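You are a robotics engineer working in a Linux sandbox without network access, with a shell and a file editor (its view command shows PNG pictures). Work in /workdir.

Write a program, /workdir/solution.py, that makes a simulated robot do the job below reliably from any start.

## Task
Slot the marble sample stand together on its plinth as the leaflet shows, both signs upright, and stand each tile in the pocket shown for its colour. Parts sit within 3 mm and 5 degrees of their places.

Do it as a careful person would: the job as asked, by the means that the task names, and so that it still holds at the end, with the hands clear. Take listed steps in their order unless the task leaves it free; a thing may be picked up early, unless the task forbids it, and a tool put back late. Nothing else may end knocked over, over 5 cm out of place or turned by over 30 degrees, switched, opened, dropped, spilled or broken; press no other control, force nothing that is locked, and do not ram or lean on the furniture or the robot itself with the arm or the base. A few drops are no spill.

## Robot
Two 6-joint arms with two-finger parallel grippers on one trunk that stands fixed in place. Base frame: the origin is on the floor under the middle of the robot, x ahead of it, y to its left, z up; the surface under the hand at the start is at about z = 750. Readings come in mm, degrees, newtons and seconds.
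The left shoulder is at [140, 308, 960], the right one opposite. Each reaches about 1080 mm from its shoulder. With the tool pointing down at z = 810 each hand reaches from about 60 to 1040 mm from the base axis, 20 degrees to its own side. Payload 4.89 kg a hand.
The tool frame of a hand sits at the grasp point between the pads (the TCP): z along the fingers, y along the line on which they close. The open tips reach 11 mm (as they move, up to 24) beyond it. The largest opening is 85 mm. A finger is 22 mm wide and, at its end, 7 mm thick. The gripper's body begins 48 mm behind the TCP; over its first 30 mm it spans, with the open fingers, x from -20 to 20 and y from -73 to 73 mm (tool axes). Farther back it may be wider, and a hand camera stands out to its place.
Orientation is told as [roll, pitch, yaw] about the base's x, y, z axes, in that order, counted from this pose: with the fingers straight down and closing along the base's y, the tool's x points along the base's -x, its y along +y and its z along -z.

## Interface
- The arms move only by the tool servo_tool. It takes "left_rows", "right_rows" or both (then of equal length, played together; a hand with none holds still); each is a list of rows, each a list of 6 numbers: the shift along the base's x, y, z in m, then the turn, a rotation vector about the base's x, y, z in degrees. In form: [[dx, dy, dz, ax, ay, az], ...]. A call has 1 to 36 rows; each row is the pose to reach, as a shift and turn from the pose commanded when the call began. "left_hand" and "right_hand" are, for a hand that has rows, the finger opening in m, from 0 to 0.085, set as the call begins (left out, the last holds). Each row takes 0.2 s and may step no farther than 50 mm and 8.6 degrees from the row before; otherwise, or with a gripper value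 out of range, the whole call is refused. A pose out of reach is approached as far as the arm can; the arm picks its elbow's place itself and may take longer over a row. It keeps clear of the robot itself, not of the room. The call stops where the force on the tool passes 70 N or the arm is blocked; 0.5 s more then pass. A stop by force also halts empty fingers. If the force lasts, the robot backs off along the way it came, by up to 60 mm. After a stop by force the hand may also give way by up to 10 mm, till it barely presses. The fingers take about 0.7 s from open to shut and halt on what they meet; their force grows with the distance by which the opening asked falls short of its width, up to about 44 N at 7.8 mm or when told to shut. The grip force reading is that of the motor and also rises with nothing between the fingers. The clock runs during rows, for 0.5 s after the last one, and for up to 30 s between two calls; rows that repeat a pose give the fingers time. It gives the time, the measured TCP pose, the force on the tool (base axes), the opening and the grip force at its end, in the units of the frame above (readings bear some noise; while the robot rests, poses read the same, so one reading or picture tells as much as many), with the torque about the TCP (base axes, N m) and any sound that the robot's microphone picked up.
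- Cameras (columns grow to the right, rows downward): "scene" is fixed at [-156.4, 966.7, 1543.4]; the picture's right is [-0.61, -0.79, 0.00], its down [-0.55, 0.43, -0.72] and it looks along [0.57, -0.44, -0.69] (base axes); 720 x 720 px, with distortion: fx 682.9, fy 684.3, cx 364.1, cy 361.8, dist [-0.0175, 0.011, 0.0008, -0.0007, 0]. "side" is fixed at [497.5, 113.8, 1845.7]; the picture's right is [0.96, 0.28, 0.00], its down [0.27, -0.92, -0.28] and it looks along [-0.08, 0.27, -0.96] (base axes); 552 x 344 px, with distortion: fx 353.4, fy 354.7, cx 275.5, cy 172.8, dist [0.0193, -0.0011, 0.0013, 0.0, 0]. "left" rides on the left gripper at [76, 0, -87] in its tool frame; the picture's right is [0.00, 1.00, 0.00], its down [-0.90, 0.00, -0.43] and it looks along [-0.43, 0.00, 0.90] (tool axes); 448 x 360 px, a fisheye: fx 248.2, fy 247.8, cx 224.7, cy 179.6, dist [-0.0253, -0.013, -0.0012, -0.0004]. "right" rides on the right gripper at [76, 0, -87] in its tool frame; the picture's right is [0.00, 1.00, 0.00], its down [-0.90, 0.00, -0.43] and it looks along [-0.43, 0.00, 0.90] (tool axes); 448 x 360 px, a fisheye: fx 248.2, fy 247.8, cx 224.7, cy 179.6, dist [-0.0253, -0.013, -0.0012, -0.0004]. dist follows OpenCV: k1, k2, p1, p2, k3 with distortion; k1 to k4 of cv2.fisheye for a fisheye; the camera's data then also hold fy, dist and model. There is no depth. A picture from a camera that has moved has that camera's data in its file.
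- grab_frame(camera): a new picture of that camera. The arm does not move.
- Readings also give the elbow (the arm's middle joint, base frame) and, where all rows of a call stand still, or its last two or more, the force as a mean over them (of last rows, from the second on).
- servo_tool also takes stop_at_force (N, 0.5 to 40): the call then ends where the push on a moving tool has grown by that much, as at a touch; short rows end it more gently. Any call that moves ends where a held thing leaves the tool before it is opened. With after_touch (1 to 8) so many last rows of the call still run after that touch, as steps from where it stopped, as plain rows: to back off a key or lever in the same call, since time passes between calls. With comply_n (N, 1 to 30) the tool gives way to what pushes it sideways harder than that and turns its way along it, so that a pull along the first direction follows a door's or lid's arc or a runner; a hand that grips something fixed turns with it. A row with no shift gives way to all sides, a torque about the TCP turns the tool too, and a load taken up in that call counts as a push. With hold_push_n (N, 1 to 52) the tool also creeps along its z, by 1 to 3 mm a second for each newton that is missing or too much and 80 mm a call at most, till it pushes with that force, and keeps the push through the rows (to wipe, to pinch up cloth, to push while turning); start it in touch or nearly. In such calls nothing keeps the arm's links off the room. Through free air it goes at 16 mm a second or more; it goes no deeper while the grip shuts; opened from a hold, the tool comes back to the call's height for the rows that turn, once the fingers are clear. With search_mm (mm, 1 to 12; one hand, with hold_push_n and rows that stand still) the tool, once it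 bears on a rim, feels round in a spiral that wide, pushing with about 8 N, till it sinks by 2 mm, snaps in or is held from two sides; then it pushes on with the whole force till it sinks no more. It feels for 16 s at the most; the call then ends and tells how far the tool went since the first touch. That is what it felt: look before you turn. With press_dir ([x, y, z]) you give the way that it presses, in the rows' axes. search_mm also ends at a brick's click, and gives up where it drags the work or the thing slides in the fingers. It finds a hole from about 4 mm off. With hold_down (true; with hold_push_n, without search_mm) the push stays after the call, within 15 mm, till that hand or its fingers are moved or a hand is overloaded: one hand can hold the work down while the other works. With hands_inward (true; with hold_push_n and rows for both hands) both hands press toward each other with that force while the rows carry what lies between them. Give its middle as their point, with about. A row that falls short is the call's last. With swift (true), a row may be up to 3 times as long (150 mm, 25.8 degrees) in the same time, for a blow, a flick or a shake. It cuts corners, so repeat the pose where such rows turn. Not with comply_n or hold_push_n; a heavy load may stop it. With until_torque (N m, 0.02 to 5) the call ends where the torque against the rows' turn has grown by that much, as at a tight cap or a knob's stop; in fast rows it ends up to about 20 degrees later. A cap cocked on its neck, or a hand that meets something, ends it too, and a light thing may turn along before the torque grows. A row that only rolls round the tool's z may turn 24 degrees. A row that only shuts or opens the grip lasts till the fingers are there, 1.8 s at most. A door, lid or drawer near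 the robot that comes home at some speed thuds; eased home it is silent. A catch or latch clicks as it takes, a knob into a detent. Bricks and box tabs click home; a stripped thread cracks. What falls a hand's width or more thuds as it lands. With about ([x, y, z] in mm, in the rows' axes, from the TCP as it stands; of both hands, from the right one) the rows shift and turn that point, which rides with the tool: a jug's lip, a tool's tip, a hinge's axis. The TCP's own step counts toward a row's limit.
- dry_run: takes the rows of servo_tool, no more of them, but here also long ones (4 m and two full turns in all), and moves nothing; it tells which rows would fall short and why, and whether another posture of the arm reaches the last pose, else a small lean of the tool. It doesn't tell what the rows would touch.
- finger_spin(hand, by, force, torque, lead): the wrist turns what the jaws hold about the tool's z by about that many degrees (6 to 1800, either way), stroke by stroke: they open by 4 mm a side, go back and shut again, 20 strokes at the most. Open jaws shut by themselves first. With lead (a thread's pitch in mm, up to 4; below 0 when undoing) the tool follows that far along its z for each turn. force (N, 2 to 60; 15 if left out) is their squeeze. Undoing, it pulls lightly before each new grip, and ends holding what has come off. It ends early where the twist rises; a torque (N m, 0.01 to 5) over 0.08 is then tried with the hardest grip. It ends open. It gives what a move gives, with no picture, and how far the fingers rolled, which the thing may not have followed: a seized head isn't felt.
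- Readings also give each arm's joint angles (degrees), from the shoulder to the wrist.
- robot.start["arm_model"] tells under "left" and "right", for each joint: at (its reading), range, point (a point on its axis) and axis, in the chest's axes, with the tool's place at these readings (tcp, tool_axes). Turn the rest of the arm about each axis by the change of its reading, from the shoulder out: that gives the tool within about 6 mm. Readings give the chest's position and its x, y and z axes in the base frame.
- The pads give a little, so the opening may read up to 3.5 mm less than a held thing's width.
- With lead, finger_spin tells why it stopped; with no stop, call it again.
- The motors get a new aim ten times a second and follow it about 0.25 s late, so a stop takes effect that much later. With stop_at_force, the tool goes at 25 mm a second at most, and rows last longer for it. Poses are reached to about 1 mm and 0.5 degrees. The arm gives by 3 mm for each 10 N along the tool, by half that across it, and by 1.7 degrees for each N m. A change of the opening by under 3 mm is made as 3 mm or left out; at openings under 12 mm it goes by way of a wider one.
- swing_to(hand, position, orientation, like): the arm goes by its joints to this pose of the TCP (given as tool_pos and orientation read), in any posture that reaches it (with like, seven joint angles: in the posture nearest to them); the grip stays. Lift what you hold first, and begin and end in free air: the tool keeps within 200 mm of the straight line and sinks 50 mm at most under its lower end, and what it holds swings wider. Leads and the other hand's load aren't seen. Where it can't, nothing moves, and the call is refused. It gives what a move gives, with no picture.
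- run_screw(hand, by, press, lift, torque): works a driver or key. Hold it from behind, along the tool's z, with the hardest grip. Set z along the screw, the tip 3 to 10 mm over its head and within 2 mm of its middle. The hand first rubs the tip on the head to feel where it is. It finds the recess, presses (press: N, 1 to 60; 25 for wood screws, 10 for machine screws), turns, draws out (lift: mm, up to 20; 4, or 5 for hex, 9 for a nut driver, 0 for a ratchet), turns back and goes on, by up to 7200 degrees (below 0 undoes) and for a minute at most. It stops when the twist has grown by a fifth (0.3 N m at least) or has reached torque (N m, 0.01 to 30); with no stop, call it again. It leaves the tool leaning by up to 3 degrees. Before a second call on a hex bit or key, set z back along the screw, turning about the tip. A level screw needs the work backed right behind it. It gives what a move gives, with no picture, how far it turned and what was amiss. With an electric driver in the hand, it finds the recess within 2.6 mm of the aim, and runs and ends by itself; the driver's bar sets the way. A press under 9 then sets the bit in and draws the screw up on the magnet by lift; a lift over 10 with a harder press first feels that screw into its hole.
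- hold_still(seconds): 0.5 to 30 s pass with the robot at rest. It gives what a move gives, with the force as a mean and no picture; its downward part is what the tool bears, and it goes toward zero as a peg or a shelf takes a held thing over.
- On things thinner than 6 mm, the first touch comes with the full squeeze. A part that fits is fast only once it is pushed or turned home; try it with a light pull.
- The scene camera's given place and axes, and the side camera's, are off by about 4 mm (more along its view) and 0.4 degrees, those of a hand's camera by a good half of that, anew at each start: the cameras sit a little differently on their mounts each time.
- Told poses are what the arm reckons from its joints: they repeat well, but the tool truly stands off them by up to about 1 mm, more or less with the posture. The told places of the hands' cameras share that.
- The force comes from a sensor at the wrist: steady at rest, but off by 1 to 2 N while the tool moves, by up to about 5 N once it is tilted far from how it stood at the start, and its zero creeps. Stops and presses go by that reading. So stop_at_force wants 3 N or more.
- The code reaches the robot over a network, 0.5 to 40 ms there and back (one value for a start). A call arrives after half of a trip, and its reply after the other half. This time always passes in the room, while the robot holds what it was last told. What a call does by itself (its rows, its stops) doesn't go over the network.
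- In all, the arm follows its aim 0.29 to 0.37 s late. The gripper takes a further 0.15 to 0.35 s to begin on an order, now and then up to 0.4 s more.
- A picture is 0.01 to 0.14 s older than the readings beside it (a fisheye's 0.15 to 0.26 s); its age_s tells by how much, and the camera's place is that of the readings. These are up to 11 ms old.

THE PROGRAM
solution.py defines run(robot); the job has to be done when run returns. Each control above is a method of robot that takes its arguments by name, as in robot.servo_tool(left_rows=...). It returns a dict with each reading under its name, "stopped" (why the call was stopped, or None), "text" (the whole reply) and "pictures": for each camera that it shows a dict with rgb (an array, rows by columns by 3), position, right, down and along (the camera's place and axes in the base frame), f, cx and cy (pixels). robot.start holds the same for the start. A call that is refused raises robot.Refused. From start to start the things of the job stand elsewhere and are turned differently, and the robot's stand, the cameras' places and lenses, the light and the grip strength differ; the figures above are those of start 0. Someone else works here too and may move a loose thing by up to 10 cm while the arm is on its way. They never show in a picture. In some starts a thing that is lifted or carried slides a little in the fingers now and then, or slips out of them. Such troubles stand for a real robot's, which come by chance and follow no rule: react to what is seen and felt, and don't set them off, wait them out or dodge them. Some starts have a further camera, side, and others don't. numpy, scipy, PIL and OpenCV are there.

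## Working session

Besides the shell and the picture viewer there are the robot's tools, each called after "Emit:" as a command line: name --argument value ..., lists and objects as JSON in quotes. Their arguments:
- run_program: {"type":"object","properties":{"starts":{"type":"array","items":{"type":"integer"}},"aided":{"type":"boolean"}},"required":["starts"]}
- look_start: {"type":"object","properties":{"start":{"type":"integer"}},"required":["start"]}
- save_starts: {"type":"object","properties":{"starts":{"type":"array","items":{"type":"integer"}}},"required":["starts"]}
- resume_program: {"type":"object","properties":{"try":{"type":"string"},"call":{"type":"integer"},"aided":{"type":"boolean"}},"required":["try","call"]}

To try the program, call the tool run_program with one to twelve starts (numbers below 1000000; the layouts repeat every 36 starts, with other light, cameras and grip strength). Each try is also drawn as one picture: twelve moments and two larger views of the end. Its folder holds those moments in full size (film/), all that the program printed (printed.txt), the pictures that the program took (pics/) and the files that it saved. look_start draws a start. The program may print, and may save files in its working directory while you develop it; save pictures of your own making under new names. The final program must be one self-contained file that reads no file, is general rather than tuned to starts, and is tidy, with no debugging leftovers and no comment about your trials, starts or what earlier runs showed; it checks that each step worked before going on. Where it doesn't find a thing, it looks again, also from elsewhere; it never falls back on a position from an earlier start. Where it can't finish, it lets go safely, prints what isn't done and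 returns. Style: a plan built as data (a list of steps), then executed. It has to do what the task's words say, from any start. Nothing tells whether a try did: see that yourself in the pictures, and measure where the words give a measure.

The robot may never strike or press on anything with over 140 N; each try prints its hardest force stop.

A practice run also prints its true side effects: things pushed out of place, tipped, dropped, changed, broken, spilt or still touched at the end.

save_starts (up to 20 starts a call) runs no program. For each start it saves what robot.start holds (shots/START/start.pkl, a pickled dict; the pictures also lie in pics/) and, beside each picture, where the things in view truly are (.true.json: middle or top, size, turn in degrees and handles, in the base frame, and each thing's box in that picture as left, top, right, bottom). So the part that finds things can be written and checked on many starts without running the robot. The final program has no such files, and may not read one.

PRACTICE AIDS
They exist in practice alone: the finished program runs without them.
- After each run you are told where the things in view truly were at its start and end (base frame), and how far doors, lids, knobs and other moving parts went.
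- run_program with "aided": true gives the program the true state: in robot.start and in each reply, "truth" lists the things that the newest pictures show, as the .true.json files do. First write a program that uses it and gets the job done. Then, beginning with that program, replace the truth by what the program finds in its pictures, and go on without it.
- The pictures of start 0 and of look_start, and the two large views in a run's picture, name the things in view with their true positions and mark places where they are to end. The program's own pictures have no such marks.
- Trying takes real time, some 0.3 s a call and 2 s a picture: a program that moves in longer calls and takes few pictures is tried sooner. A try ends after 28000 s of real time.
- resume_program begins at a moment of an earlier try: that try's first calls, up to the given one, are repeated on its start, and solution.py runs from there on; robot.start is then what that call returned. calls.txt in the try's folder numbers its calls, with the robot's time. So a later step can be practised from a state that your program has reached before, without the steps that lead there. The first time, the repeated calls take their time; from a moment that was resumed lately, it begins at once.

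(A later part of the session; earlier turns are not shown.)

View /workdir/v/g0.png

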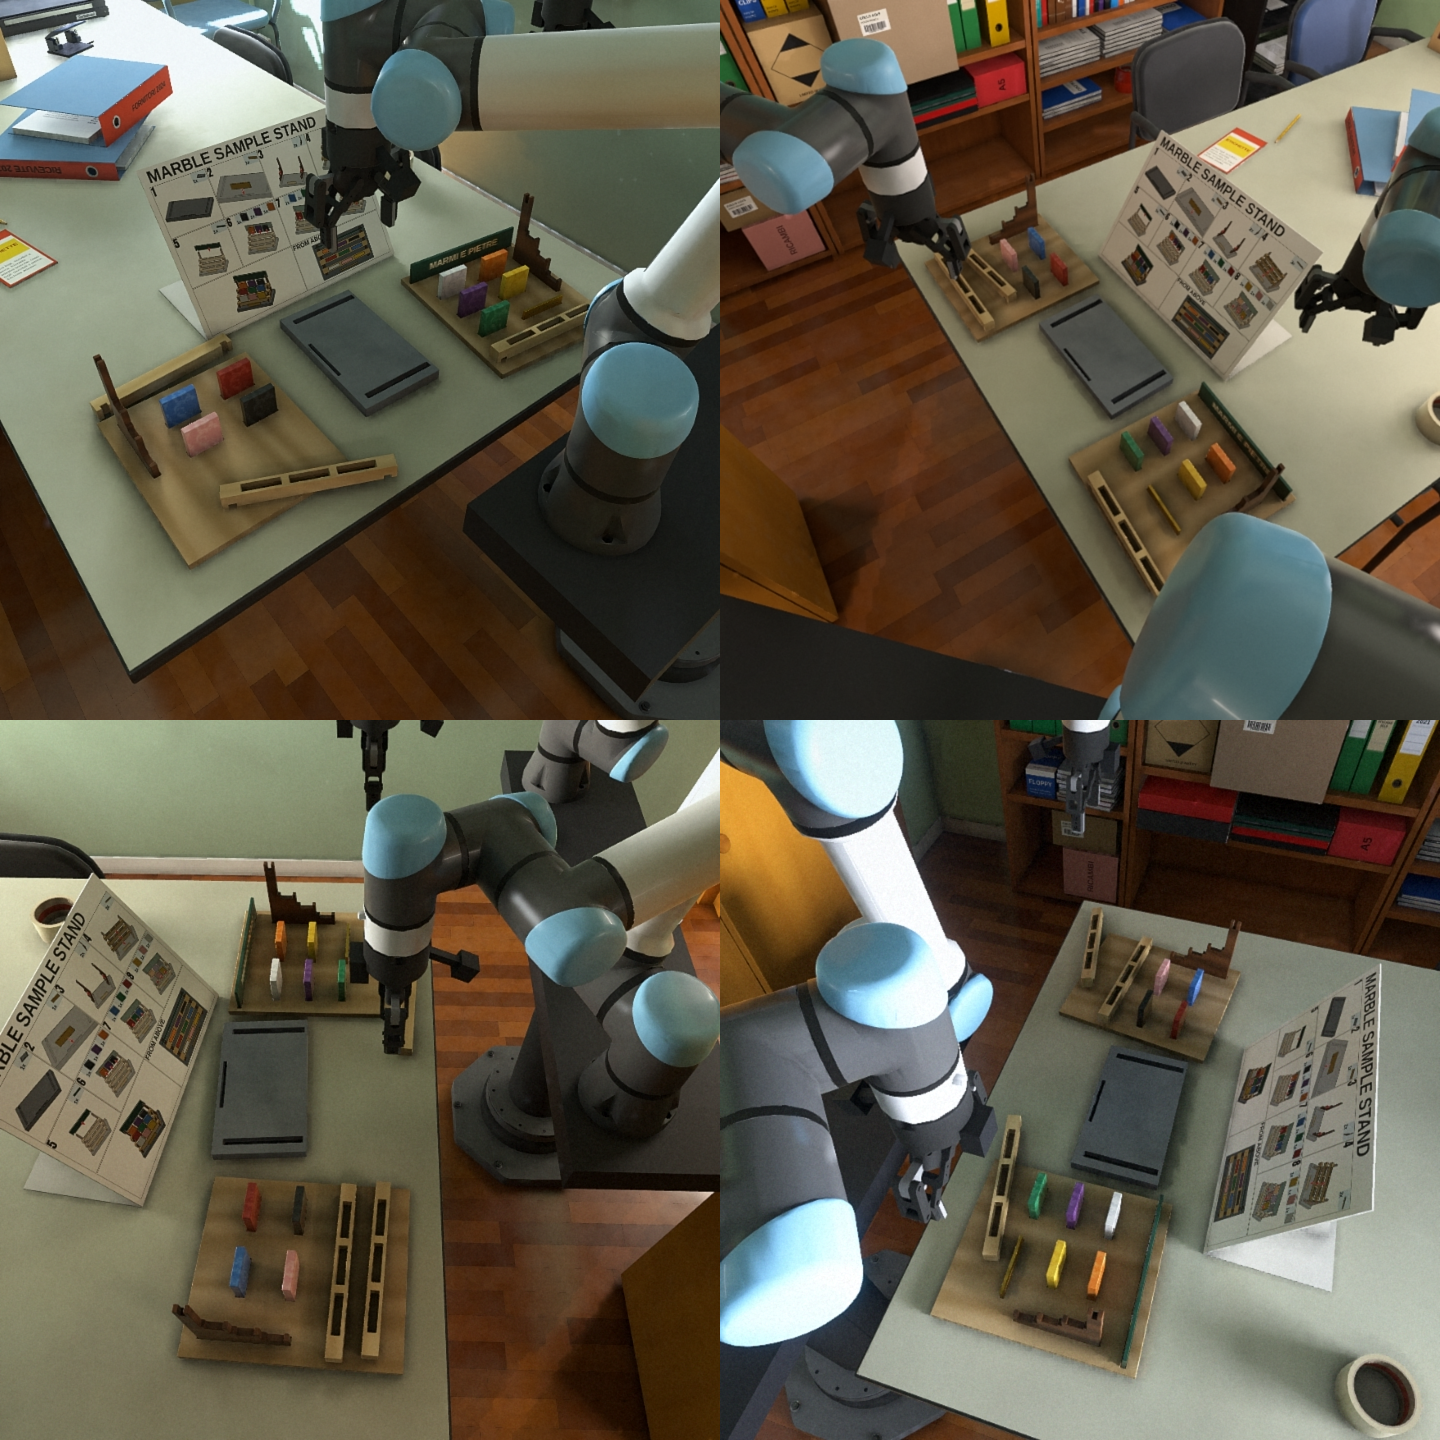

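View /workdir/v/g1.png

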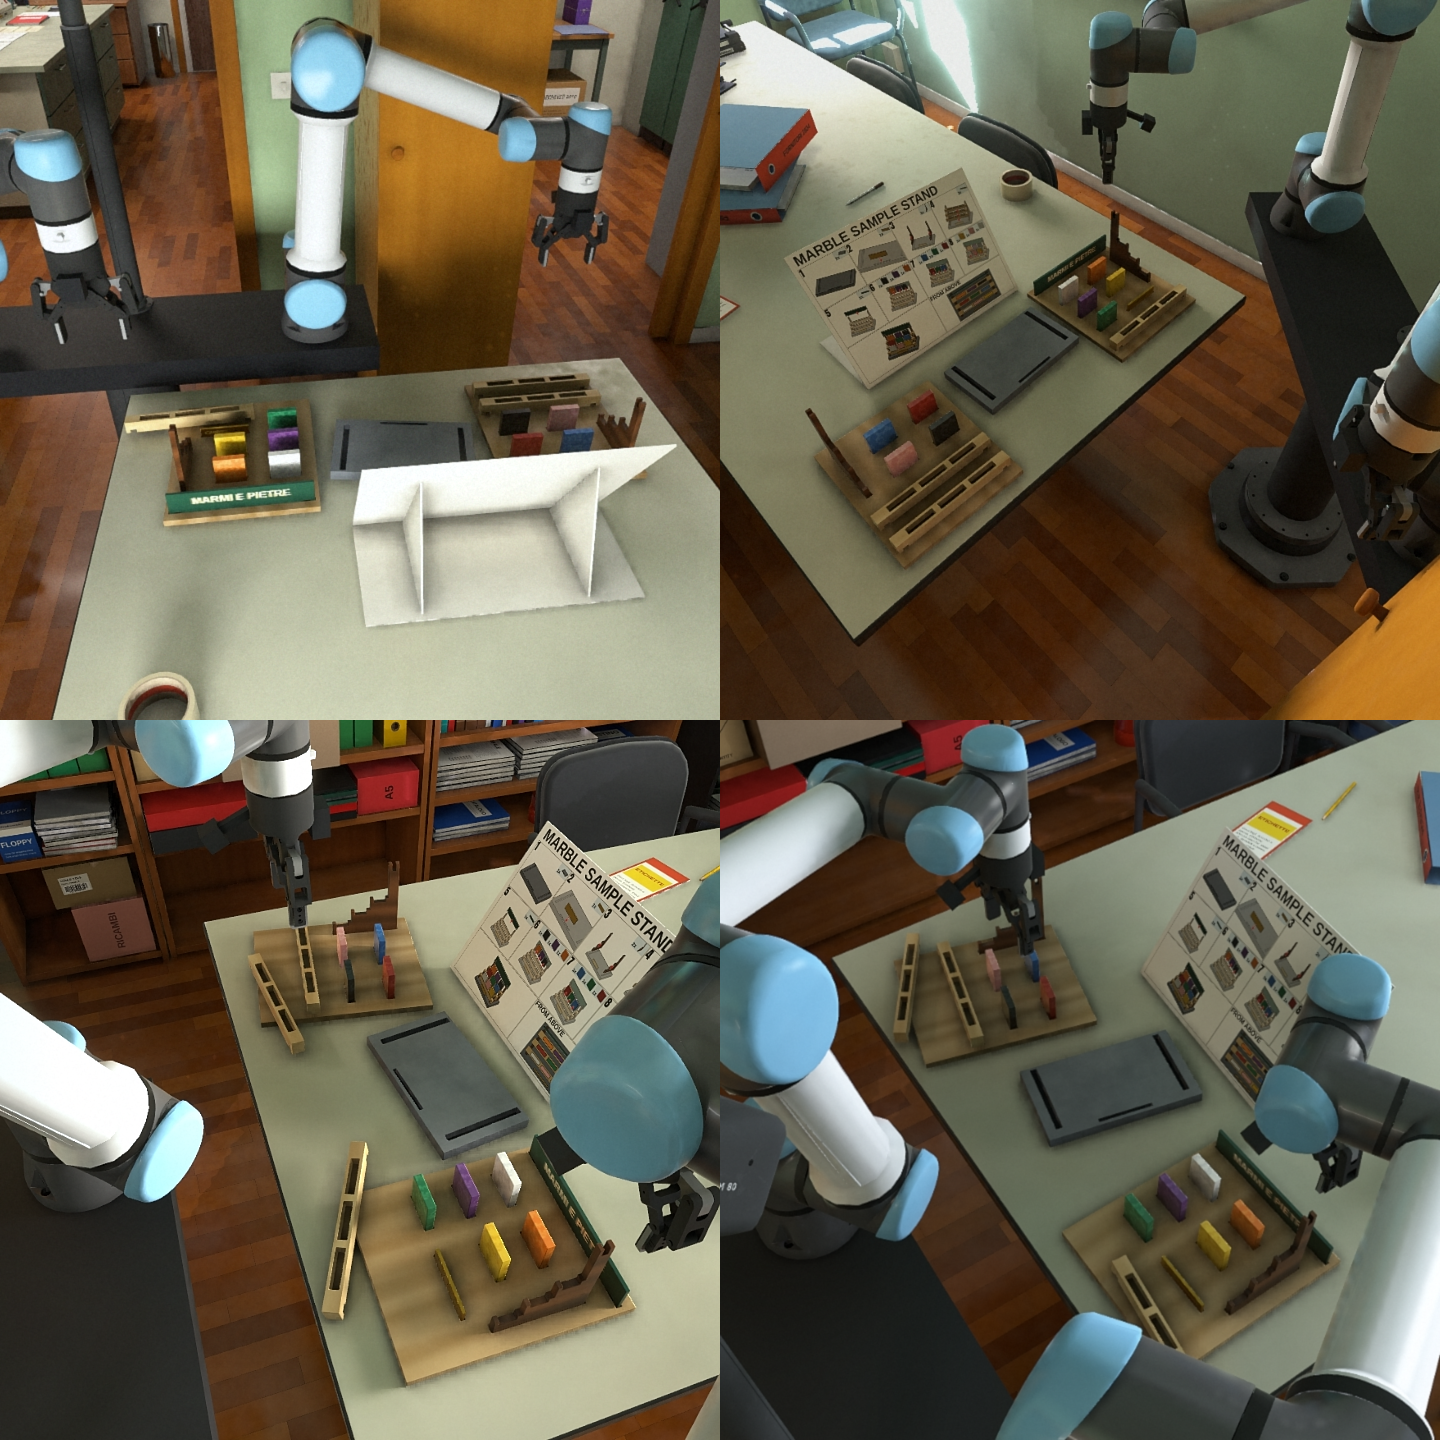

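View /workdir/v/g2.png

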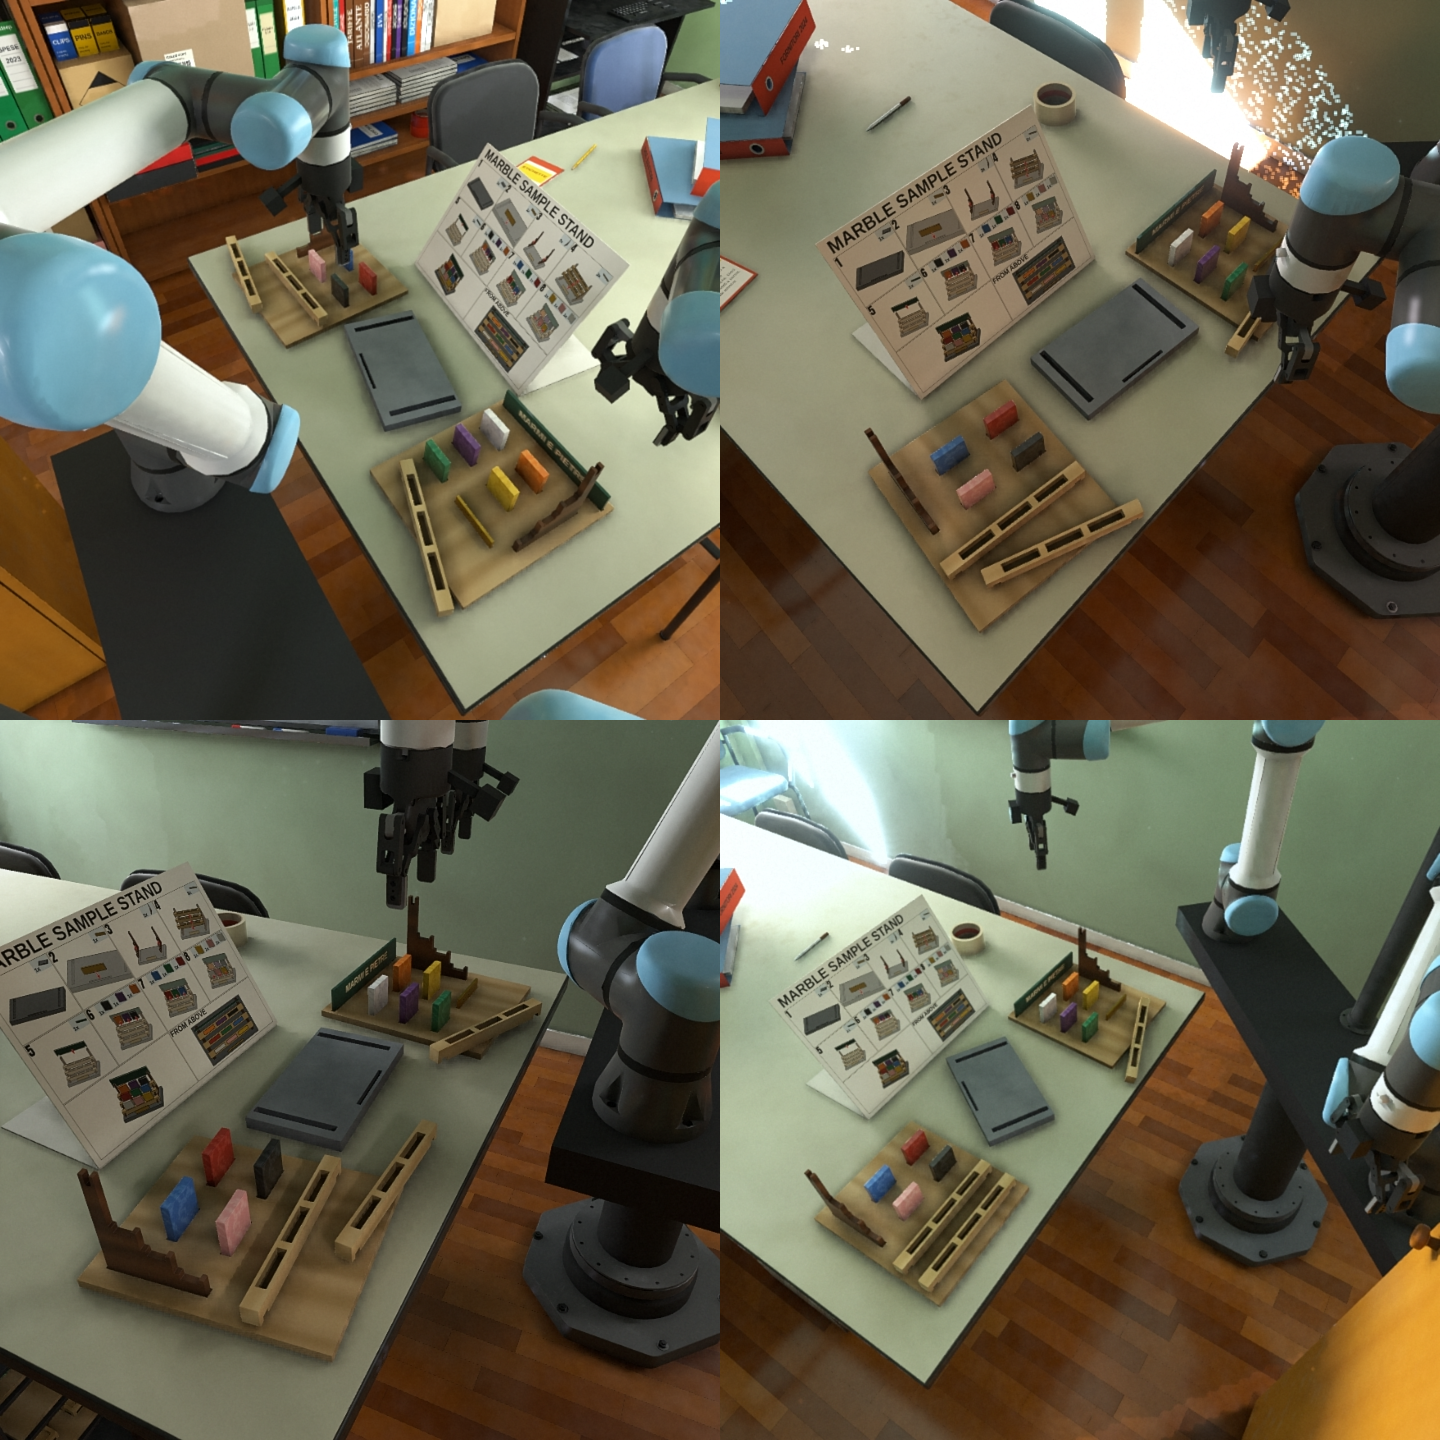

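Emit:
save_starts --starts '[20,21,22,23,24,25,26,27,28,29,30,31,32,33,34,35,36,37,38,39]'

```text
shots/20: start.pkl, pics/000_scene.true.json, pics/000_right.true.json, pics/000_left.true.json, pics/000_side.true.json
shots/21: start.pkl, pics/000_scene.true.json, pics/000_right.true.json, pics/000_left.true.json, pics/000_side.true.json
shots/22: start.pkl, pics/000_scene.true.json, pics/000_right.true.json, pics/000_left.true.json, pics/000_side.true.json
shots/23: start.pkl, pics/000_scene.true.json, pics/000_right.true.json, pics/000_left.true.json, pics/000_side.true.json
shots/24: start.pkl, pics/000_scene.true.json, pics/000_right.true.json, pics/000_left.true.json, pics/000_side.true.json
shots/25: start.pkl, pics/000_scene.true.json, pics/000_right.true.json, pics/000_left.true.json, pics/000_side.true.json
shots/26: start.pkl, pics/000_scene.true.json, pics/000_right.true.json, pics/000_left.true.json, pics/000_side.true.json
shots/27: start.pkl, pics/000_scene.true.json, pics/000_right.true.json, pics/000_left.true.json, pics/000_side.true.json
shots/28: start.pkl, pics/000_scene.true.json, pics/000_right.true.json, pics/000_left.true.json, pics/000_side.true.json
shots/29: start.pkl, pics/000_scene.true.json, pics/000_right.true.json, pics/000_left.true.json, pics/000_side.true.json
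shots/30: start.pkl, pics/000_scene.true.json, pics/000_right.true.json, pics/000_left.true.json, pics/000_side.true.json
shots/31: start.pkl, pics/000_scene.true.json, pics/000_right.true.json, pics/000_left.true.json, pics/000_side.true.json
shots/32: start.pkl, pics/000_scene.true.json, pics/000_right.true.json, pics/000_left.true.json, pics/000_side.true.json
shots/33: start.pkl, pics/000_scene.true.json, pics/000_right.true.json, pics/000_left.true.json, pics/000_side.true.json
shots/34: start.pkl, pics/000_scene.true.json, pics/000_right.true.json, pics/000_left.true.json, pics/000_side.true.json
shots/35: start.pkl, pics/000_scene.true.json, pics/000_right.true.json, pics/000_left.true.json, pics/000_side.true.json
shots/36: start.pkl, pics/000_scene.true.json, pics/000_right.true.json, pics/000_left.true.json, pics/000_side.true.json
shots/37: start.pkl, pics/000_scene.true.json, pics/000_right.true.json, pics/000_left.true.json, pics/000_side.true.json
shots/38: start.pkl, pics/000_scene.true.json, pics/000_right.true.json, pics/000_left.true.json, pics/000_side.true.json
shots/39: start.pkl, pics/000_scene.true.json, pics/000_right.true.json, pics/000_left.true.json, pics/000_side.true.json
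```

```bash
cd /workdir && cat > tr.py <<'E'
import json,glob,pickle,numpy as np
def truth(s):
    T={}
    for f in glob.glob(f'/workdir/shots/{s}/pics/*.true.json'):
        for t in json.load(open(f))['things']:
            T[(t['name'],tuple(t['centre']))]=t
    return [T[k] for k in sorted(T)]
def start(s): return pickle.load(open(f'/workdir/shots/{s}/start.pkl','rb'))
E
python3 -c "
from tr import *
names=set()
for s in range(40):
    T=truth(s); d=start(s)
    names|={t['name'] for t in T}
    g=lambda n:[t for t in T if t['name'].startswith(n)]
    p=g('slate')[0]; h=g('header')[0]; r=g('red')[0]
    print(s,len(T),'pl',p['centre'][:2],p['yaw'],'hd',h['centre'][:2],h['yaw'],'red',r['centre'][:2],r['yaw'],'| rails',[(int(t['centre'][0]),int(t['centre'][1]),int(t['yaw']),t['tilt']) for t in g('sample')], 'L',[int(x) for x in d['left_tool_pos']],'R',[int(x) for x in d['right_tool_pos']], int(d['arm_model']['left']['point'][0][1]), d['chest position'][2])
print(names)
" | sed 's/\.0//g'
```

```text
0 16 pl [522, 461] 178 hd [587, 152] -97 red [558, 670] -90 | rails [(334, 684, -115, 0), (344, 180, -97, 0), (661, 746, 94, 90)] L [432, 520, 1065] R [560, 10, 1086] 420 960.1
1 16 pl [750, -103] -133 hd [607, -383] -137 red [924, 34] -134 | rails [(391, -221, -138, 0), (834, 223, -134, 0), (906, 211, 54, 0)] L [600, 139, 1098] R [617, -438, 1099] 420 959.8
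2 16 pl [647, 391] 94 hd [708, 105] -90 red [636, 616] -93 | rails [(402, 195, 86, 90), (452, 693, 86, 0), (501, 697, -93, 0)] L [439, 445, 1017] R [471, 48, 1087] 420 960
3 16 pl [513, 389] -90 hd [600, 108] -89 red [550, 601] -97 | rails [(327, 771, 101, 12), (351, 189, 102, 0), (422, 693, -97, 0)] L [307, 779, 1065] R [384, 53, 1086] 420 960
4 16 pl [458, 555] -100 hd [563, 262] -90 red [508, 770] -90 | rails [(313, 845, -90, 0), (331, 160, -88, 0), (370, 845, -90, 0)] L [206, 921, 1004] R [469, 64, 1063] 420 959.9
5 16 pl [772, -10] -132 hd [646, -285] -135 red [937, 139] -136 | rails [(472, -112, -135, 0), (856, 332, -136, 0), (895, 291, -136, 0)] L [304, 499, 1082] R [565, -321, 1020] 420 960.3
6 16 pl [598, 443] -83 hd [662, 152] -91 red [586, 674] -99 | rails [(374, 236, -116, 10), (384, 690, 95, 0), (462, 770, -99, 0)] L [394, 531, 1079] R [559, 23, 1076] 420 960.2
7 16 pl [560, 402] -12 hd [633, 92] -89 red [567, 603] -104 | rails [(374, 6, -96, 0), (383, 774, 58, 0), (451, 710, -104, 0)] L [462, 522, 1053] R [560, 15, 1031] 420 960
8 16 pl [495, 451] -103 hd [608, 155] -90 red [557, 673] -88 | rails [(339, 844, 81, 0), (340, 144, 70, 0), (416, 743, -88, 0)] L [389, 512, 1056] R [557, 51, 1045] 420 960
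9 16 pl [734, -104] -141 hd [597, -394] -134 red [925, 45] -143 | rails [(469, -170, -127, 0), (832, 239, -157, 0), (902, 201, -143, 0)] L [555, 77, 1022] R [565, -434, 1059] 420 960
10 16 pl [507, 501] -86 hd [593, 186] -93 red [545, 735] -83 | rails [(329, 275, 63, 0), (331, 677, 88, 0), (399, 794, -83, 0)] L [373, 528, 1098] R [467, 79, 1014] 420 959.9
11 16 pl [758, -35] 105 hd [596, -328] -137 red [937, 101] -135 | rails [(422, -95, 65, 11), (852, 292, -135, 0), (892, 251, -135, 0)] L [314, 483, 1054] R [576, -435, 1066] 420 959.9
12 16 pl [757, -107] -129 hd [622, -384] -133 red [937, 28] -135 | rails [(447, -166, -161, 0), (884, 287, -111, 0), (894, 179, -135, 0)] L [553, 82, 1060] R [459, -418, 1075] 420 959.9
13 16 pl [741, -97] -127 hd [608, -373] -127 red [939, 9] -135 | rails [(417, -215, 63, 0), (854, 200, -135, 0), (894, 159, -135, 0)] L [559, 31, 1081] R [477, -375, 1073] 420 959.9
14 16 pl [495, 460] -92 hd [606, 159] -83 red [548, 675] -90 | rails [(321, 771, 78, 0), (378, 189, 96, 0), (410, 750, -90, 0)] L [378, 507, 1048] R [464, 93, 1040] 420 959.9
15 16 pl [453, 443] -97 hd [555, 137] -94 red [473, 674] -98 | rails [(290, 774, -98, 0), (295, 137, 97, 0), (346, 767, -98, 0)] L [207, 916, 1046] R [560, 23, 1009] 420 960
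16 16 pl [766, 34] 145 hd [646, -214] -135 red [934, 217] -140 | rails [(402, -46, -112, 10), (866, 414, -140, 0), (974, 440, -138, 0)] L [648, 287, 1015] R [547, -229, 1068] 420 959.9
17 16 pl [508, 505] -86 hd [611, 197] -91 red [552, 713] -91 | rails [(357, 790, -91, 0), (376, 277, 96, 0), (414, 789, -91, 0)] L [377, 460, 1010] R [470, 61, 991] 420 959.9
18 16 pl [452, 453] -168 hd [555, 206] -90 red [508, 720] -90 | rails [(247, 731, 93, 90), (310, 204, -90, 0), (370, 795, -90, 0)] L [349, 900, 1082] R [473, 34, 1099] 420 959.8
19 16 pl [613, 409] -39 hd [703, 88] -95 red [663, 626] -88 | rails [(420, 774, -104, 14), (459, 108, -95, 0), (523, 697, -88, 0)] L [442, 512, 1013] R [471, 51, 1015] 420 959.9
20 16 pl [781, -70] -136 hd [640, -355] -140 red [974, 44] -135 | rails [(542, -75, -146, 0), (772, 158, 68, 6), (930, 195, -135, 0)] L [321, 466, 1113] R [507, -428, 1087] 420 960.1
21 16 pl [790, -5] -134 hd [644, -277] -132 red [974, 115] -135 | rails [(511, -27, -147, 0), (847, 366, 42, 90), (930, 265, -135, 0)] L [650, 224, 1010] R [505, -242, 1081] 420 960
22 16 pl [490, 362] 4 hd [606, 97] -90 red [557, 636] -99 | rails [(346, 23, 95, 0), (364, 802, -81, 0), (422, 630, 86, 0)] L [157, 797, 1038] R [560, 0, 1062] 420 960.2
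23 16 pl [812, -56] -136 hd [672, -327] -134 red [993, 108] -132 | rails [(436, -178, 48, 0), (898, 294, -132, 0), (940, 256, -132, 0)] L [307, 487, 1038] R [681, -425, 1079] 420 960.1
24 16 pl [754, 60] 132 hd [661, -184] -130 red [951, 186] -128 | rails [(440, -14, -102, 0), (864, 378, 56, 0), (887, 330, -128, 0)] L [506, 239, 1068] R [531, -177, 1060] 420 959.9
25 16 pl [440, 543] -82 hd [563, 250] -91 red [487, 761] -90 | rails [(291, 834, -90, 0), (300, 152, -77, 0), (348, 835, -90, 0)] L [207, 921, 1022] R [471, 50, 1003] 420 960
26 16 pl [502, 494] 83 hd [602, 205] -90 red [566, 726] -86 | rails [(338, 248, -100, 0), (366, 787, -86, 0), (423, 791, -86, 0)] L [430, 482, 1082] R [557, 49, 1049] 420 959.9
27 16 pl [445, 603] 0 hd [542, 261] -91 red [514, 772] -88 | rails [(256, 742, 91, 90), (297, 264, -91, 0), (363, 837, -88, 0)] L [207, 916, 1079] R [556, 62, 1037] 420 960.2
28 16 pl [574, 442] 85 hd [657, 151] -85 red [562, 660] -97 | rails [(378, 757, -97, 0), (413, 128, -85, 0), (434, 750, -97, 0)] L [346, 494, 1069] R [467, 75, 1069] 420 960.1
29 16 pl [579, 449] 57 hd [640, 147] -86 red [588, 672] -92 | rails [(379, 80, -68, 0), (396, 754, -92, 0), (453, 752, -92, 0)] L [160, 800, 1013] R [556, 67, 1049] 420 960
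30 16 pl [759, -67] 52 hd [598, -320] -136 red [923, 89] -140 | rails [(398, -129, -140, 0), (809, 236, 41, 0), (892, 243, -140, 0)] L [539, 152, 1000] R [554, -386, 1053] 420 960
31 16 pl [499, 482] -91 hd [608, 205] -90 red [524, 720] -101 | rails [(337, 145, -113, 0), (347, 831, -101, 0), (403, 820, -101, 0)] L [420, 448, 1092] R [559, 2, 1080] 420 960
32 16 pl [441, 452] -84 hd [552, 136] -97 red [471, 675] -93 | rails [(278, 827, -91, 0), (309, 164, -97, 0), (337, 758, -93, 0)] L [398, 529, 1095] R [559, 22, 1053] 420 960
33 16 pl [514, 494] -87 hd [599, 197] -93 red [534, 709] -99 | rails [(322, 760, -103, 0), (331, 215, -112, 0), (410, 805, -99, 0)] L [350, 891, 1044] R [560, 0, 1035] 420 959.9
34 16 pl [612, 355] 172 hd [707, 99] -86 red [669, 593] -86 | rails [(440, 611, -85, 0), (463, 82, -86, 0), (522, 697, 86, 0)] L [502, 553, 1056] R [595, -47, 1020] 420 960
35 16 pl [469, 500] -120 hd [557, 200] -90 red [508, 720] -90 | rails [(296, 759, 93, 0), (312, 200, -90, 0), (370, 795, -90, 0)] L [208, 913, 1056] R [559, 21, 1041] 420 960.1
36 16 pl [522, 461] 178 hd [587, 152] -97 red [558, 670] -90 | rails [(334, 684, -115, 0), (344, 180, -97, 0), (661, 746, 94, 90)] L [400, 507, 1063] R [468, 72, 1070] 420 960
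37 16 pl [750, -103] -133 hd [607, -383] -137 red [924, 34] -134 | rails [(391, -221, -138, 0), (834, 223, -134, 0), (906, 211, 54, 0)] L [553, 91, 1028] R [506, -411, 1000] 420 960
38 16 pl [647, 391] 94 hd [708, 105] -90 red [636, 616] -93 | rails [(402, 195, 86, 90), (452, 693, 86, 0), (501, 697, -93, 0)] L [454, 548, 1058] R [560, 11, 1024] 420 959.9
39 16 pl [513, 389] -90 hd [600, 108] -89 red [550, 601] -97 | rails [(327, 771, 101, 12), (351, 189, 102, 0), (422, 693, -97, 0)] L [448, 474, 995] R [471, 52, 1069] 420 959.8
{'blue marble tile', 'stepped side', 'sample rail', 'orange marble tile', 'black marble tile', 'purple marble tile', 'yellow marble tile', 'white marble tile', 'pink marble tile', 'header sign', 'green marble tile', 'red marble tile', 'slate plinth'}
```

```bash
cd /workdir && cat > base.py <<'E'
import numpy as np, cv2, pickle, time
from scipy.spatial.transform import Rotation as Rot
R0=np.diag([-1.,1.,-1.])
def rpy(r,p,y): return Rot.from_euler('xyz',[r,p,y],degrees=True).as_matrix()@R0
def pose_of(rep,h): return np.array(rep[h+'_tool_pos'],float), rpy(*rep[h+'_orientation'])
def project(pic,P):
    P=np.atleast_2d(np.asarray(P,float)); C=np.array([pic['right'],pic['down'],pic['along']],float)
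    q=(P-np.array(pic['position']))@C.T
    d=pic['dist']
    if pic['model']=='fisheye':
        r=np.hypot(q[:,0],q[:,1])+1e-12; t=np.arctan2(r,q[:,2]); t2=t*t
        s=t*(1+t2*(d[0]+t2*(d[1]+t2*(d[2]+t2*d[3]))))/r
        x,y=q[:,0]*s,q[:,1]*s
    else:
        a,b=q[:,0]/q[:,2],q[:,1]/q[:,2]; r2=a*a+b*b; k=1+r2*(d[0]+r2*(d[1]+r2*d[4]))
        x=a*k+2*d[2]*a*b+d[3]*(r2+2*a*a); y=b*k+d[2]*(r2+2*b*b)+2*d[3]*a*b
    return np.stack([pic['f']*x+pic['cx'],pic['fy']*y+pic['cy']],1)
def rays(pic,uv):
    uv=np.atleast_2d(np.asarray(uv,float)); x=(uv[:,0]-pic['cx'])/pic['f']; y=(uv[:,1]-pic['cy'])/pic['fy']; d=pic['dist']
    if pic['model']=='fisheye':
        td=np.hypot(x,y)+1e-12; t=td.copy()
        for _ in range(10):
            t2=t*t; t=td/(1+t2*(d[0]+t2*(d[1]+t2*(d[2]+t2*d[3]))))
        q=np.stack([x/td*np.sin(t),y/td*np.sin(t),np.cos(t)],1)
    else:
        a,b=x.copy(),y.copy()
        for _ in range(10):
            r2=a*a+b*b; k=1+r2*(d[0]+r2*(d[1]+r2*d[4]))
            a,b=(x-2*d[2]*a*b-d[3]*(r2+2*a*a))/k,(y-d[2]*(r2+2*b*b)-2*d[3]*a*b)/k
        q=np.stack([a,b,np.ones_like(a)],1); q/=np.linalg.norm(q,axis=1)[:,None]
    return q@np.array([pic['right'],pic['down'],pic['along']],float)
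def on_z(pic,uv,z):
    r=rays(pic,uv); o=np.array(pic['position']); return o+r*((z-o[2])/r[:,2])[:,None]
def plane_view(pic,o,ex,ey,w,h,res):
    u,v=np.meshgrid(np.arange(int(w/res))*res,np.arange(int(h/res))*res)
    P=np.asarray(o,float)+u.reshape(-1,1)*np.asarray(ex,float)+v.reshape(-1,1)*np.asarray(ey,float)
    m=project(pic,P).reshape(u.shape+(2,)).astype(np.float32)
    return cv2.remap(pic['rgb'],m[...,0],m[...,1],cv2.INTER_CUBIC)
class Arm:
    def __init__(s,robot,h): s.r=robot; s.h=h; s.rep=robot.start
    def pose(s): return pose_of(s.rep,s.h)
    def go(s,p,R,grip=None,step=45,**kw):
        p0,Ra=s.pose(); d=np.asarray(p,float)-p0; rv=Rot.from_matrix(R@Ra.T).as_rotvec(degrees=True)
        n=int(max(1,np.ceil(np.linalg.norm(d)/step),np.ceil(np.linalg.norm(rv)/8)))
        rows=[[*(d*k/n/1000),*(rv*k/n)] for k in range(1,n+1)]; rows=[[float(x) for x in r] for r in rows]; rows+=[rows[-1]]*2
        a={s.h+'_rows':rows}
        if grip is not None: a[s.h+'_hand']=grip/1000
        s.rep=s.r.servo_tool(**a,**kw); return s.rep
    def look(s):
        return s.r.grab_frame(camera=s.h)['pictures'][s.h]
E
python3 -c "
from base import *; from tr import *
d=start(5); p=d['pictures']['scene']
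print(on_z(p,[[146,387],[298,291],[103,347]],750))
d=start(10); p=d['pictures']['scene']
print(on_z(p,[[102,449],[305,310],[2,408]],750))
d=start(17)
from PIL import Image
Image.fromarray(d['pictures']['scene']['rgb']).save('v/a.png')
for t in truth(17): print(t)
"
```

```text
[[1076.44594105   48.77037795  750.        ]
 [ 775.3954049  -239.52633357  750.        ]
 [1196.40069175  -66.27540842  750.        ]]
[[700.06394852 782.87553094 750.        ]
 [630.43687653 357.28500983 750.        ]
 [889.95353217 777.86951268 750.        ]]
{'name': 'black marble tile', 'centre': [482.0, 713.0, 784.0], 'size': [54.0, 12.0, 60.0], 'yaw': -91.0, 'tilt': 0, 'foot_top_z': [754.0, 814.0], 'box': [354, 185, 395, 210]}
{'name': 'blue marble tile', 'centre': [553.0, 808.0, 784.0], 'size': [54.0, 12.0, 60.0], 'yaw': -91.0, 'tilt': 0, 'foot_top_z': [754.0, 814.0], 'box': [382, 214, 417, 239]}
{'name': 'green marble tile', 'centre': [428.0, 276.0, 784.0], 'size': [54.0, 12.0, 60.0], 'yaw': -91.0, 'tilt': 0, 'foot_top_z': [754.0, 814.0], 'box': [79, 156, 124, 178]}
{'name': 'header sign', 'centre': [611.0, 197.0, 779.0], 'size': [244.0, 6.0, 50.0], 'yaw': -91.0, 'tilt': 0, 'foot_top_z': [754.0, 804.0], 'box': [41, 236, 152, 269]}
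{'name': 'orange marble tile', 'centre': [546.0, 178.0, 784.0], 'size': [54.0, 12.0, 60.0], 'yaw': -91.0, 'tilt': 0, 'foot_top_z': [754.0, 814.0], 'box': [54, 213, 92, 240]}
{'name': 'pink marble tile', 'centre': [483.0, 808.0, 784.0], 'size': [54.0, 12.0, 60.0], 'yaw': -91.0, 'tilt': 0, 'foot_top_z': [754.0, 814.0], 'box': [393, 186, 428, 207]}
{'name': 'purple marble tile', 'centre': [488.0, 275.0, 784.0], 'size': [54.0, 12.0, 60.0], 'yaw': -91.0, 'tilt': 0, 'foot_top_z': [754.0, 814.0], 'box': [87, 189, 130, 215]}
{'name': 'red marble tile', 'centre': [552.0, 713.0, 784.0], 'size': [54.0, 12.0, 60.0], 'yaw': -91.0, 'tilt': 0, 'foot_top_z': [754.0, 814.0], 'box': [344, 217, 383, 244]}
{'name': 'sample rail', 'centre': [357.0, 790.0, 774.0], 'size': [244.0, 22.0, 25.0], 'yaw': -91.0, 'tilt': 0, 'foot_top_z': [762.0, 787.0], 'box': [358, 110, 457, 143]}
{'name': 'sample rail', 'centre': [376.0, 277.0, 774.0], 'size': [244.0, 22.0, 25.0], 'yaw': 96.0, 'tilt': 0, 'foot_top_z': [762.0, 787.0], 'box': [39, 108, 181, 154]}
{'name': 'sample rail', 'centre': [414.0, 789.0, 774.0], 'size': [244.0, 22.0, 25.0], 'yaw': -91.0, 'tilt': 0, 'foot_top_z': [762.0, 787.0], 'box': [353, 146, 450, 169]}
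{'name': 'slate plinth', 'centre': [508.0, 505.0, 760.0], 'size': [260.0, 147.0, 20.0], 'yaw': -86.0, 'tilt': 0, 'foot_top_z': [750.0, 770.0], 'box': [164, 155, 334, 246]}
{'name': 'stepped side', 'centre': [509.0, 99.0, 829.0], 'size': [10.0, 125.0, 150.0], 'yaw': -91.0, 'tilt': 0, 'foot_top_z': [754.0, 904.0], 'box': [6, 172, 63, 283]}
{'name': 'stepped side', 'centre': [538.0, 888.0, 829.0], 'size': [10.0, 125.0, 150.0], 'yaw': -91.0, 'tilt': 0, 'foot_top_z': [754.0, 904.0], 'box': [401, 184, 455, 288]}
{'name': 'white marble tile', 'centre': [548.0, 273.0, 784.0], 'size': [54.0, 12.0, 60.0], 'yaw': -91.0, 'tilt': 0, 'foot_top_z': [754.0, 814.0], 'box': [95, 218, 126, 245]}
{'name': 'yellow marble tile', 'centre': [486.0, 180.0, 784.0], 'size': [54.0, 12.0, 60.0], 'yaw': -91.0, 'tilt': 0, 'foot_top_z': [754.0, 814.0], 'box': [44, 187, 84, 211]}
```

View /workdir/v/a.png

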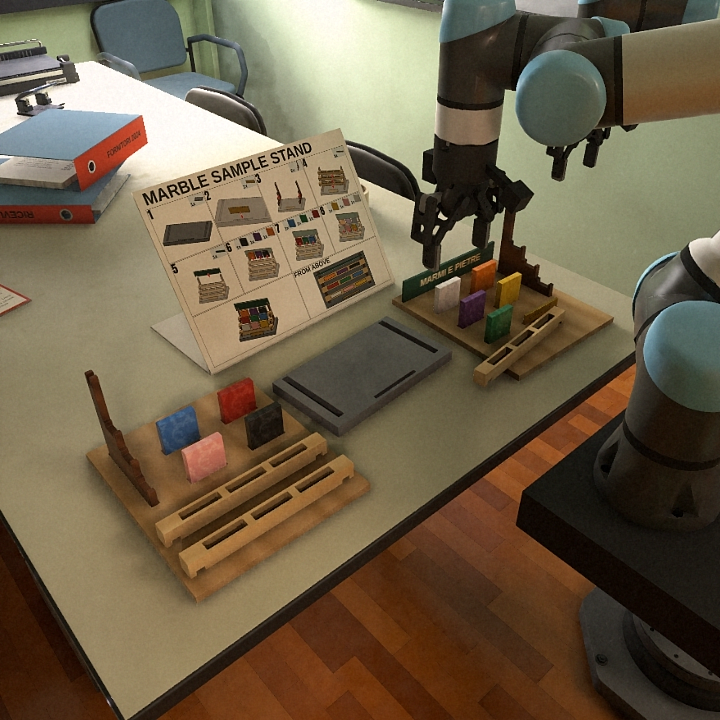

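```bash
cd /workdir && python3 -c "
from base import *; from tr import *
d=start(17); p=d['pictures']['scene']
B=on_z(p,[[212,374],[394,286]],750); print(B,np.linalg.norm(B[0]-B[1]))
from scipy.optimize import least_squares
ex=(B[1]-B[0])/np.linalg.norm(B[0]-B[1]); n=np.array([-ex[1],ex[0],0])
f=lambda x:(project(p,B+x[0]*n+[0,0,x[1]])-[[134,194],[340,129]]).ravel()
r=least_squares(f,[100,250]); print(r.x,r.fun,n,np.hypot(*r.x),np.degrees(np.arctan2(*r.x)))
"
```

```text
[[674.49145839 688.29936954 750.        ]
 [681.97594926 280.89175068 750.        ]] 407.47636189534126
[152.16360547 260.30071692] [ 0.79132415 -2.03125636 -0.38372212  2.14982399] [0.9998313  0.01836791 0.        ] 301.51322700524344 30.30921209970546
```

```bash
cd /workdir && cat base.py > solution.py && cat >> solution.py <<'E'
CAM=np.array([76.,0,-87]); AL=np.array([-.4312,0,.9023])
def aim(target,dist,yaw,pitch):
    R=rpy(0,pitch,yaw); c=np.asarray(target,float)-R@AL*dist
    return c-R@CAM,R
def run(robot):
    L=Arm(robot,'left'); Rr=Arm(robot,'right'); out=[]
    def snap(a,name):
        p=a.look(); p['name']=name; p['tcp']=a.pose(); out.append(p)
        print(name,a.rep[a.h+'_tool_pos'],a.rep[a.h+'_orientation'],a.rep[a.h+'_joint angles'],a.rep['stopped'],a.rep['time'])
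    def view(a,t,dist,yaw,pitch,name):
        p,R=aim(t,dist,yaw,pitch); a.go(p,R); snap(a,name)
    Rr.go([450,-100,1050],rpy(0,0,0))
    print(Rr.rep['text']); print(Rr.rep.keys(), Rr.rep['pictures'].keys())
    for v in (230,140,60):
        for y in (620,530,440,350):
            view(L,[678+v*.5,y,750+v*.866],150,0,-34.5 if v>100 else -22,f'leaf{v}_{y}')
    view(L,[508,505,770],260,0,15,'plinth0')
    view(L,[508,400,770],160,0,20,'plinth1')
    view(L,[508,610,770],160,0,20,'plinth2')
    view(L,[450,505,770],160,0,20,'plinth3')
    view(L,[414,789,787],250,0,20,'rail0')
    view(L,[414,709,787],160,0,20,'rail1')
    view(L,[357,709,775],170,0,-20,'rail2')
    L.go([450,750,1000],rpy(0,0,45))
    view(L,[538,888,850],200,90,-25,'side0')
    view(L,[538,888,850],200,90,20,'side1')
    L.go([450,750,1000],rpy(0,0,0))
    Rr.go([450,150,1050],rpy(0,0,0))
    view(Rr,[430,180,775],200,0,-10,'plate0')
    view(Rr,[430,180,775],170,0,20,'plate1')
    view(Rr,[600,197,790],230,0,-10,'head0')
    Rr.go([500,200,1050],rpy(0,0,-45))
    view(Rr,[509,99,850],200,-90,-25,'side2')
    pickle.dump(out,open('ex1.pkl','wb'))
E
```

```text
(no output)
```

Emit:
run_program --starts '[17]' --aided true

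```text
start 17: the program ran to its end; ended at 61 s after 55 calls; force stops 0; side effects: none; picture: runs/003_start17/film.png
truly, at the start (base frame, mm): slate plinth middle [508.0, 505.0, 760.0], turned -86.0 degrees; stepped side middle [538.0, 888.0, 829.0], turned -91.0 degrees; stepped side middle [509.0, 99.0, 829.0], turned -91.0 degrees; sample rail middle [357.0, 790.0, 774.0], turned -91.0 degrees; white marble tile middle [548.0, 273.0, 784.0], turned -91.0 degrees; pink marble tile middle [483.0, 808.0, 784.0], turned -91.0 degrees; yellow marble tile middle [486.0, 180.0, 784.0], turned -91.0 degrees; sample rail middle [414.0, 789.0, 774.0], turned -91.0 degrees; red marble tile middle [552.0, 713.0, 784.0], turned -91.0 degrees; green marble tile middle [428.0, 276.0, 784.0], turned -91.0 degrees; blue marble tile middle [553.0, 808.0, 784.0], turned -91.0 degrees; sample rail middle [376.0, 277.0, 774.0], turned 96.0 degrees; orange marble tile middle [546.0, 178.0, 784.0], turned -91.0 degrees; purple marble tile middle [488.0, 275.0, 784.0], turned -91.0 degrees; black marble tile middle [482.0, 713.0, 784.0], turned -91.0 degrees; header sign middle [611.0, 197.0, 779.0], turned -91.0 degrees
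truly, at the end (base frame, mm): slate plinth middle [508.0, 505.0, 760.0], turned -86.0 degrees; stepped side middle [538.0, 888.0, 829.0], turned -91.0 degrees; stepped side middle [509.0, 99.0, 829.0], turned -91.0 degrees; sample rail middle [357.0, 790.0, 774.0], turned -91.0 degrees; white marble tile middle [548.0, 273.0, 784.0], turned -91.0 degrees; pink marble tile middle [483.0, 808.0, 784.0], turned -91.0 degrees; yellow marble tile middle [486.0, 180.0, 784.0], turned -91.0 degrees; sample rail middle [414.0, 789.0, 774.0], turned -91.0 degrees; red marble tile middle [552.0, 713.0, 784.0], turned -91.0 degrees; green marble tile middle [428.0, 276.0, 784.0], turned -91.0 degrees; blue marble tile middle [553.0, 808.0, 784.0], turned -91.0 degrees; sample rail middle [376.0, 277.0, 774.0], turned 96.0 degrees; orange marble tile middle [546.0, 178.0, 784.0], turned -91.0 degrees; purple marble tile middle [488.0, 275.0, 784.0], turned -91.0 degrees; black marble tile middle [482.0, 713.0, 784.0], turned -91.0 degrees; header sign middle [611.0, 197.0, 779.0], turned -91.0 degrees
[775.0, 530.1, 996.0] [-0.4, -34.4, 0.4] [-24.0, 21.9, 0.0, 100.8, 154.6, 76.6, -19.8] None 6.5
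leaf230_440 [774.8, 439.9, 995.7] [0.4, -34.3, 0.0] [-15.2, 21.0, 0.0, 102.5, 157.0, 81.9, -12.6] None 8.2
leaf230_350 [774.8, 350.2, 994.8] [-0.1, -34.7, -0.2] [-6.5, 21.7, 0.0, 102.1, 158.3, 86.1, -5.5] None 9.6
leaf140_620 [729.9, 619.7, 917.7] [0.1, -34.3, 0.1] [-34.1, 26.0, 0.0, 108.4, 163.9, 71.7, -29.1] None 12.1
leaf140_530 [730.1, 529.6, 917.2] [0.0, -34.7, -0.2] [-26.0, 24.0, 0.0, 112.7, 168.5, 75.5, -22.0] None 13.5
leaf140_440 [729.5, 440.5, 918.2] [-0.1, -34.6, 0.3] [-16.8, 23.1, 0.0, 114.4, 171.0, 80.7, -13.6] None 15.0
leaf140_350 [730.1, 349.8, 917.1] [0.3, -34.2, -0.4] [-6.9, 23.9, 0.0, 113.2, 171.2, 86.2, -6.0] None 16.6
leaf60_620 [700.4, 620.6, 850.8] [-0.1, -22.2, 0.3] [-33.3, 29.3, 0.0, 108.0, 156.1, 78.0, -31.1] None 19.0
leaf60_530 [700.6, 529.4, 851.2] [-0.2, -22.3, 0.2] [-25.2, 27.2, 0.0, 112.1, 159.6, 80.7, -23.3] None 20.7
leaf60_440 [700.2, 439.7, 851.3] [0.0, -21.6, -0.2] [-16.2, 26.4, 0.0, 113.5, 160.7, 84.1, -15.2] None 22.1
leaf60_350 [700.2, 350.5, 850.6] [0.0, -22.2, -0.1] [-6.8, 27.0, 0.0, 113.2, 162.3, 87.4, -6.4] None 23.6
plinth0 [511.6, 504.9, 922.0] [0.1, 15.2, -0.2] [-24.2, 9.5, 0.0, 111.1, 106.8, 96.3, -23.6] None 25.8
plinth1 [534.2, 400.3, 821.1] [0.2, 20.0, 0.2] [-11.8, 22.5, 0.0, 111.1, 114.1, 94.1, -10.9] None 27.6
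plinth2 [534.1, 610.0, 822.0] [0.0, 19.9, 0.2] [-32.0, 26.0, 0.0, 106.1, 115.0, 100.4, -30.3] None 29.7
plinth3 [476.2, 504.7, 821.4] [0.0, 20.0, 0.0] [-25.0, 17.1, 0.0, 119.7, 118.5, 98.3, -23.6] None 31.3
rail0 [432.0, 789.4, 928.0] [0.0, 20.0, 0.0] [-52.3, 17.6, 0.0, 101.0, 106.0, 105.7, -50.5] None 33.8
rail1 [439.6, 708.6, 838.8] [0.0, 20.1, 0.0] [-46.2, 20.1, 0.0, 113.1, 119.0, 104.3, -44.3] None 35.4
rail2 [337.1, 709.0, 838.5] [-0.1, -20.1, -0.1] [-78.8, 0.5, 0.0, 145.7, 150.2, 70.2, -78.3] None 37.7
side0 [537.1, 839.5, 930.8] [-0.1, -25.0, 90.0] [-47.2, 20.9, 0.0, 106.7, 146.6, 106.6, 40.0] None 42.5
side1 [538.3, 910.7, 940.5] [-0.3, 20.0, 89.8] [-60.6, 37.6, 0.0, 66.9, 87.0, 80.1, 27.8] None 44.8
plate0 [404.6, 180.0, 865.3] [-0.2, -10.0, 0.0] [51.8, 33.7, 0.0, 90.5, 130.3, 97.9, 51.4] None 52.5
plate1 [455.3, 179.6, 836.8] [0.1, 20.0, -0.1] [41.3, 45.5, 0.0, 69.7, 100.0, 76.8, 39.7] None 54.3
head0 [555.8, 197.0, 904.6] [0.0, -10.1, -0.2] [43.6, 42.9, 0.0, 68.3, 118.5, 96.9, 43.3] None 56.2
side2 [509.1, 148.8, 930.1] [0.1, -25.2, -89.7] [46.7, 47.8, 0.0, 51.7, 80.7, 107.1, 139.3] None 60.8
```

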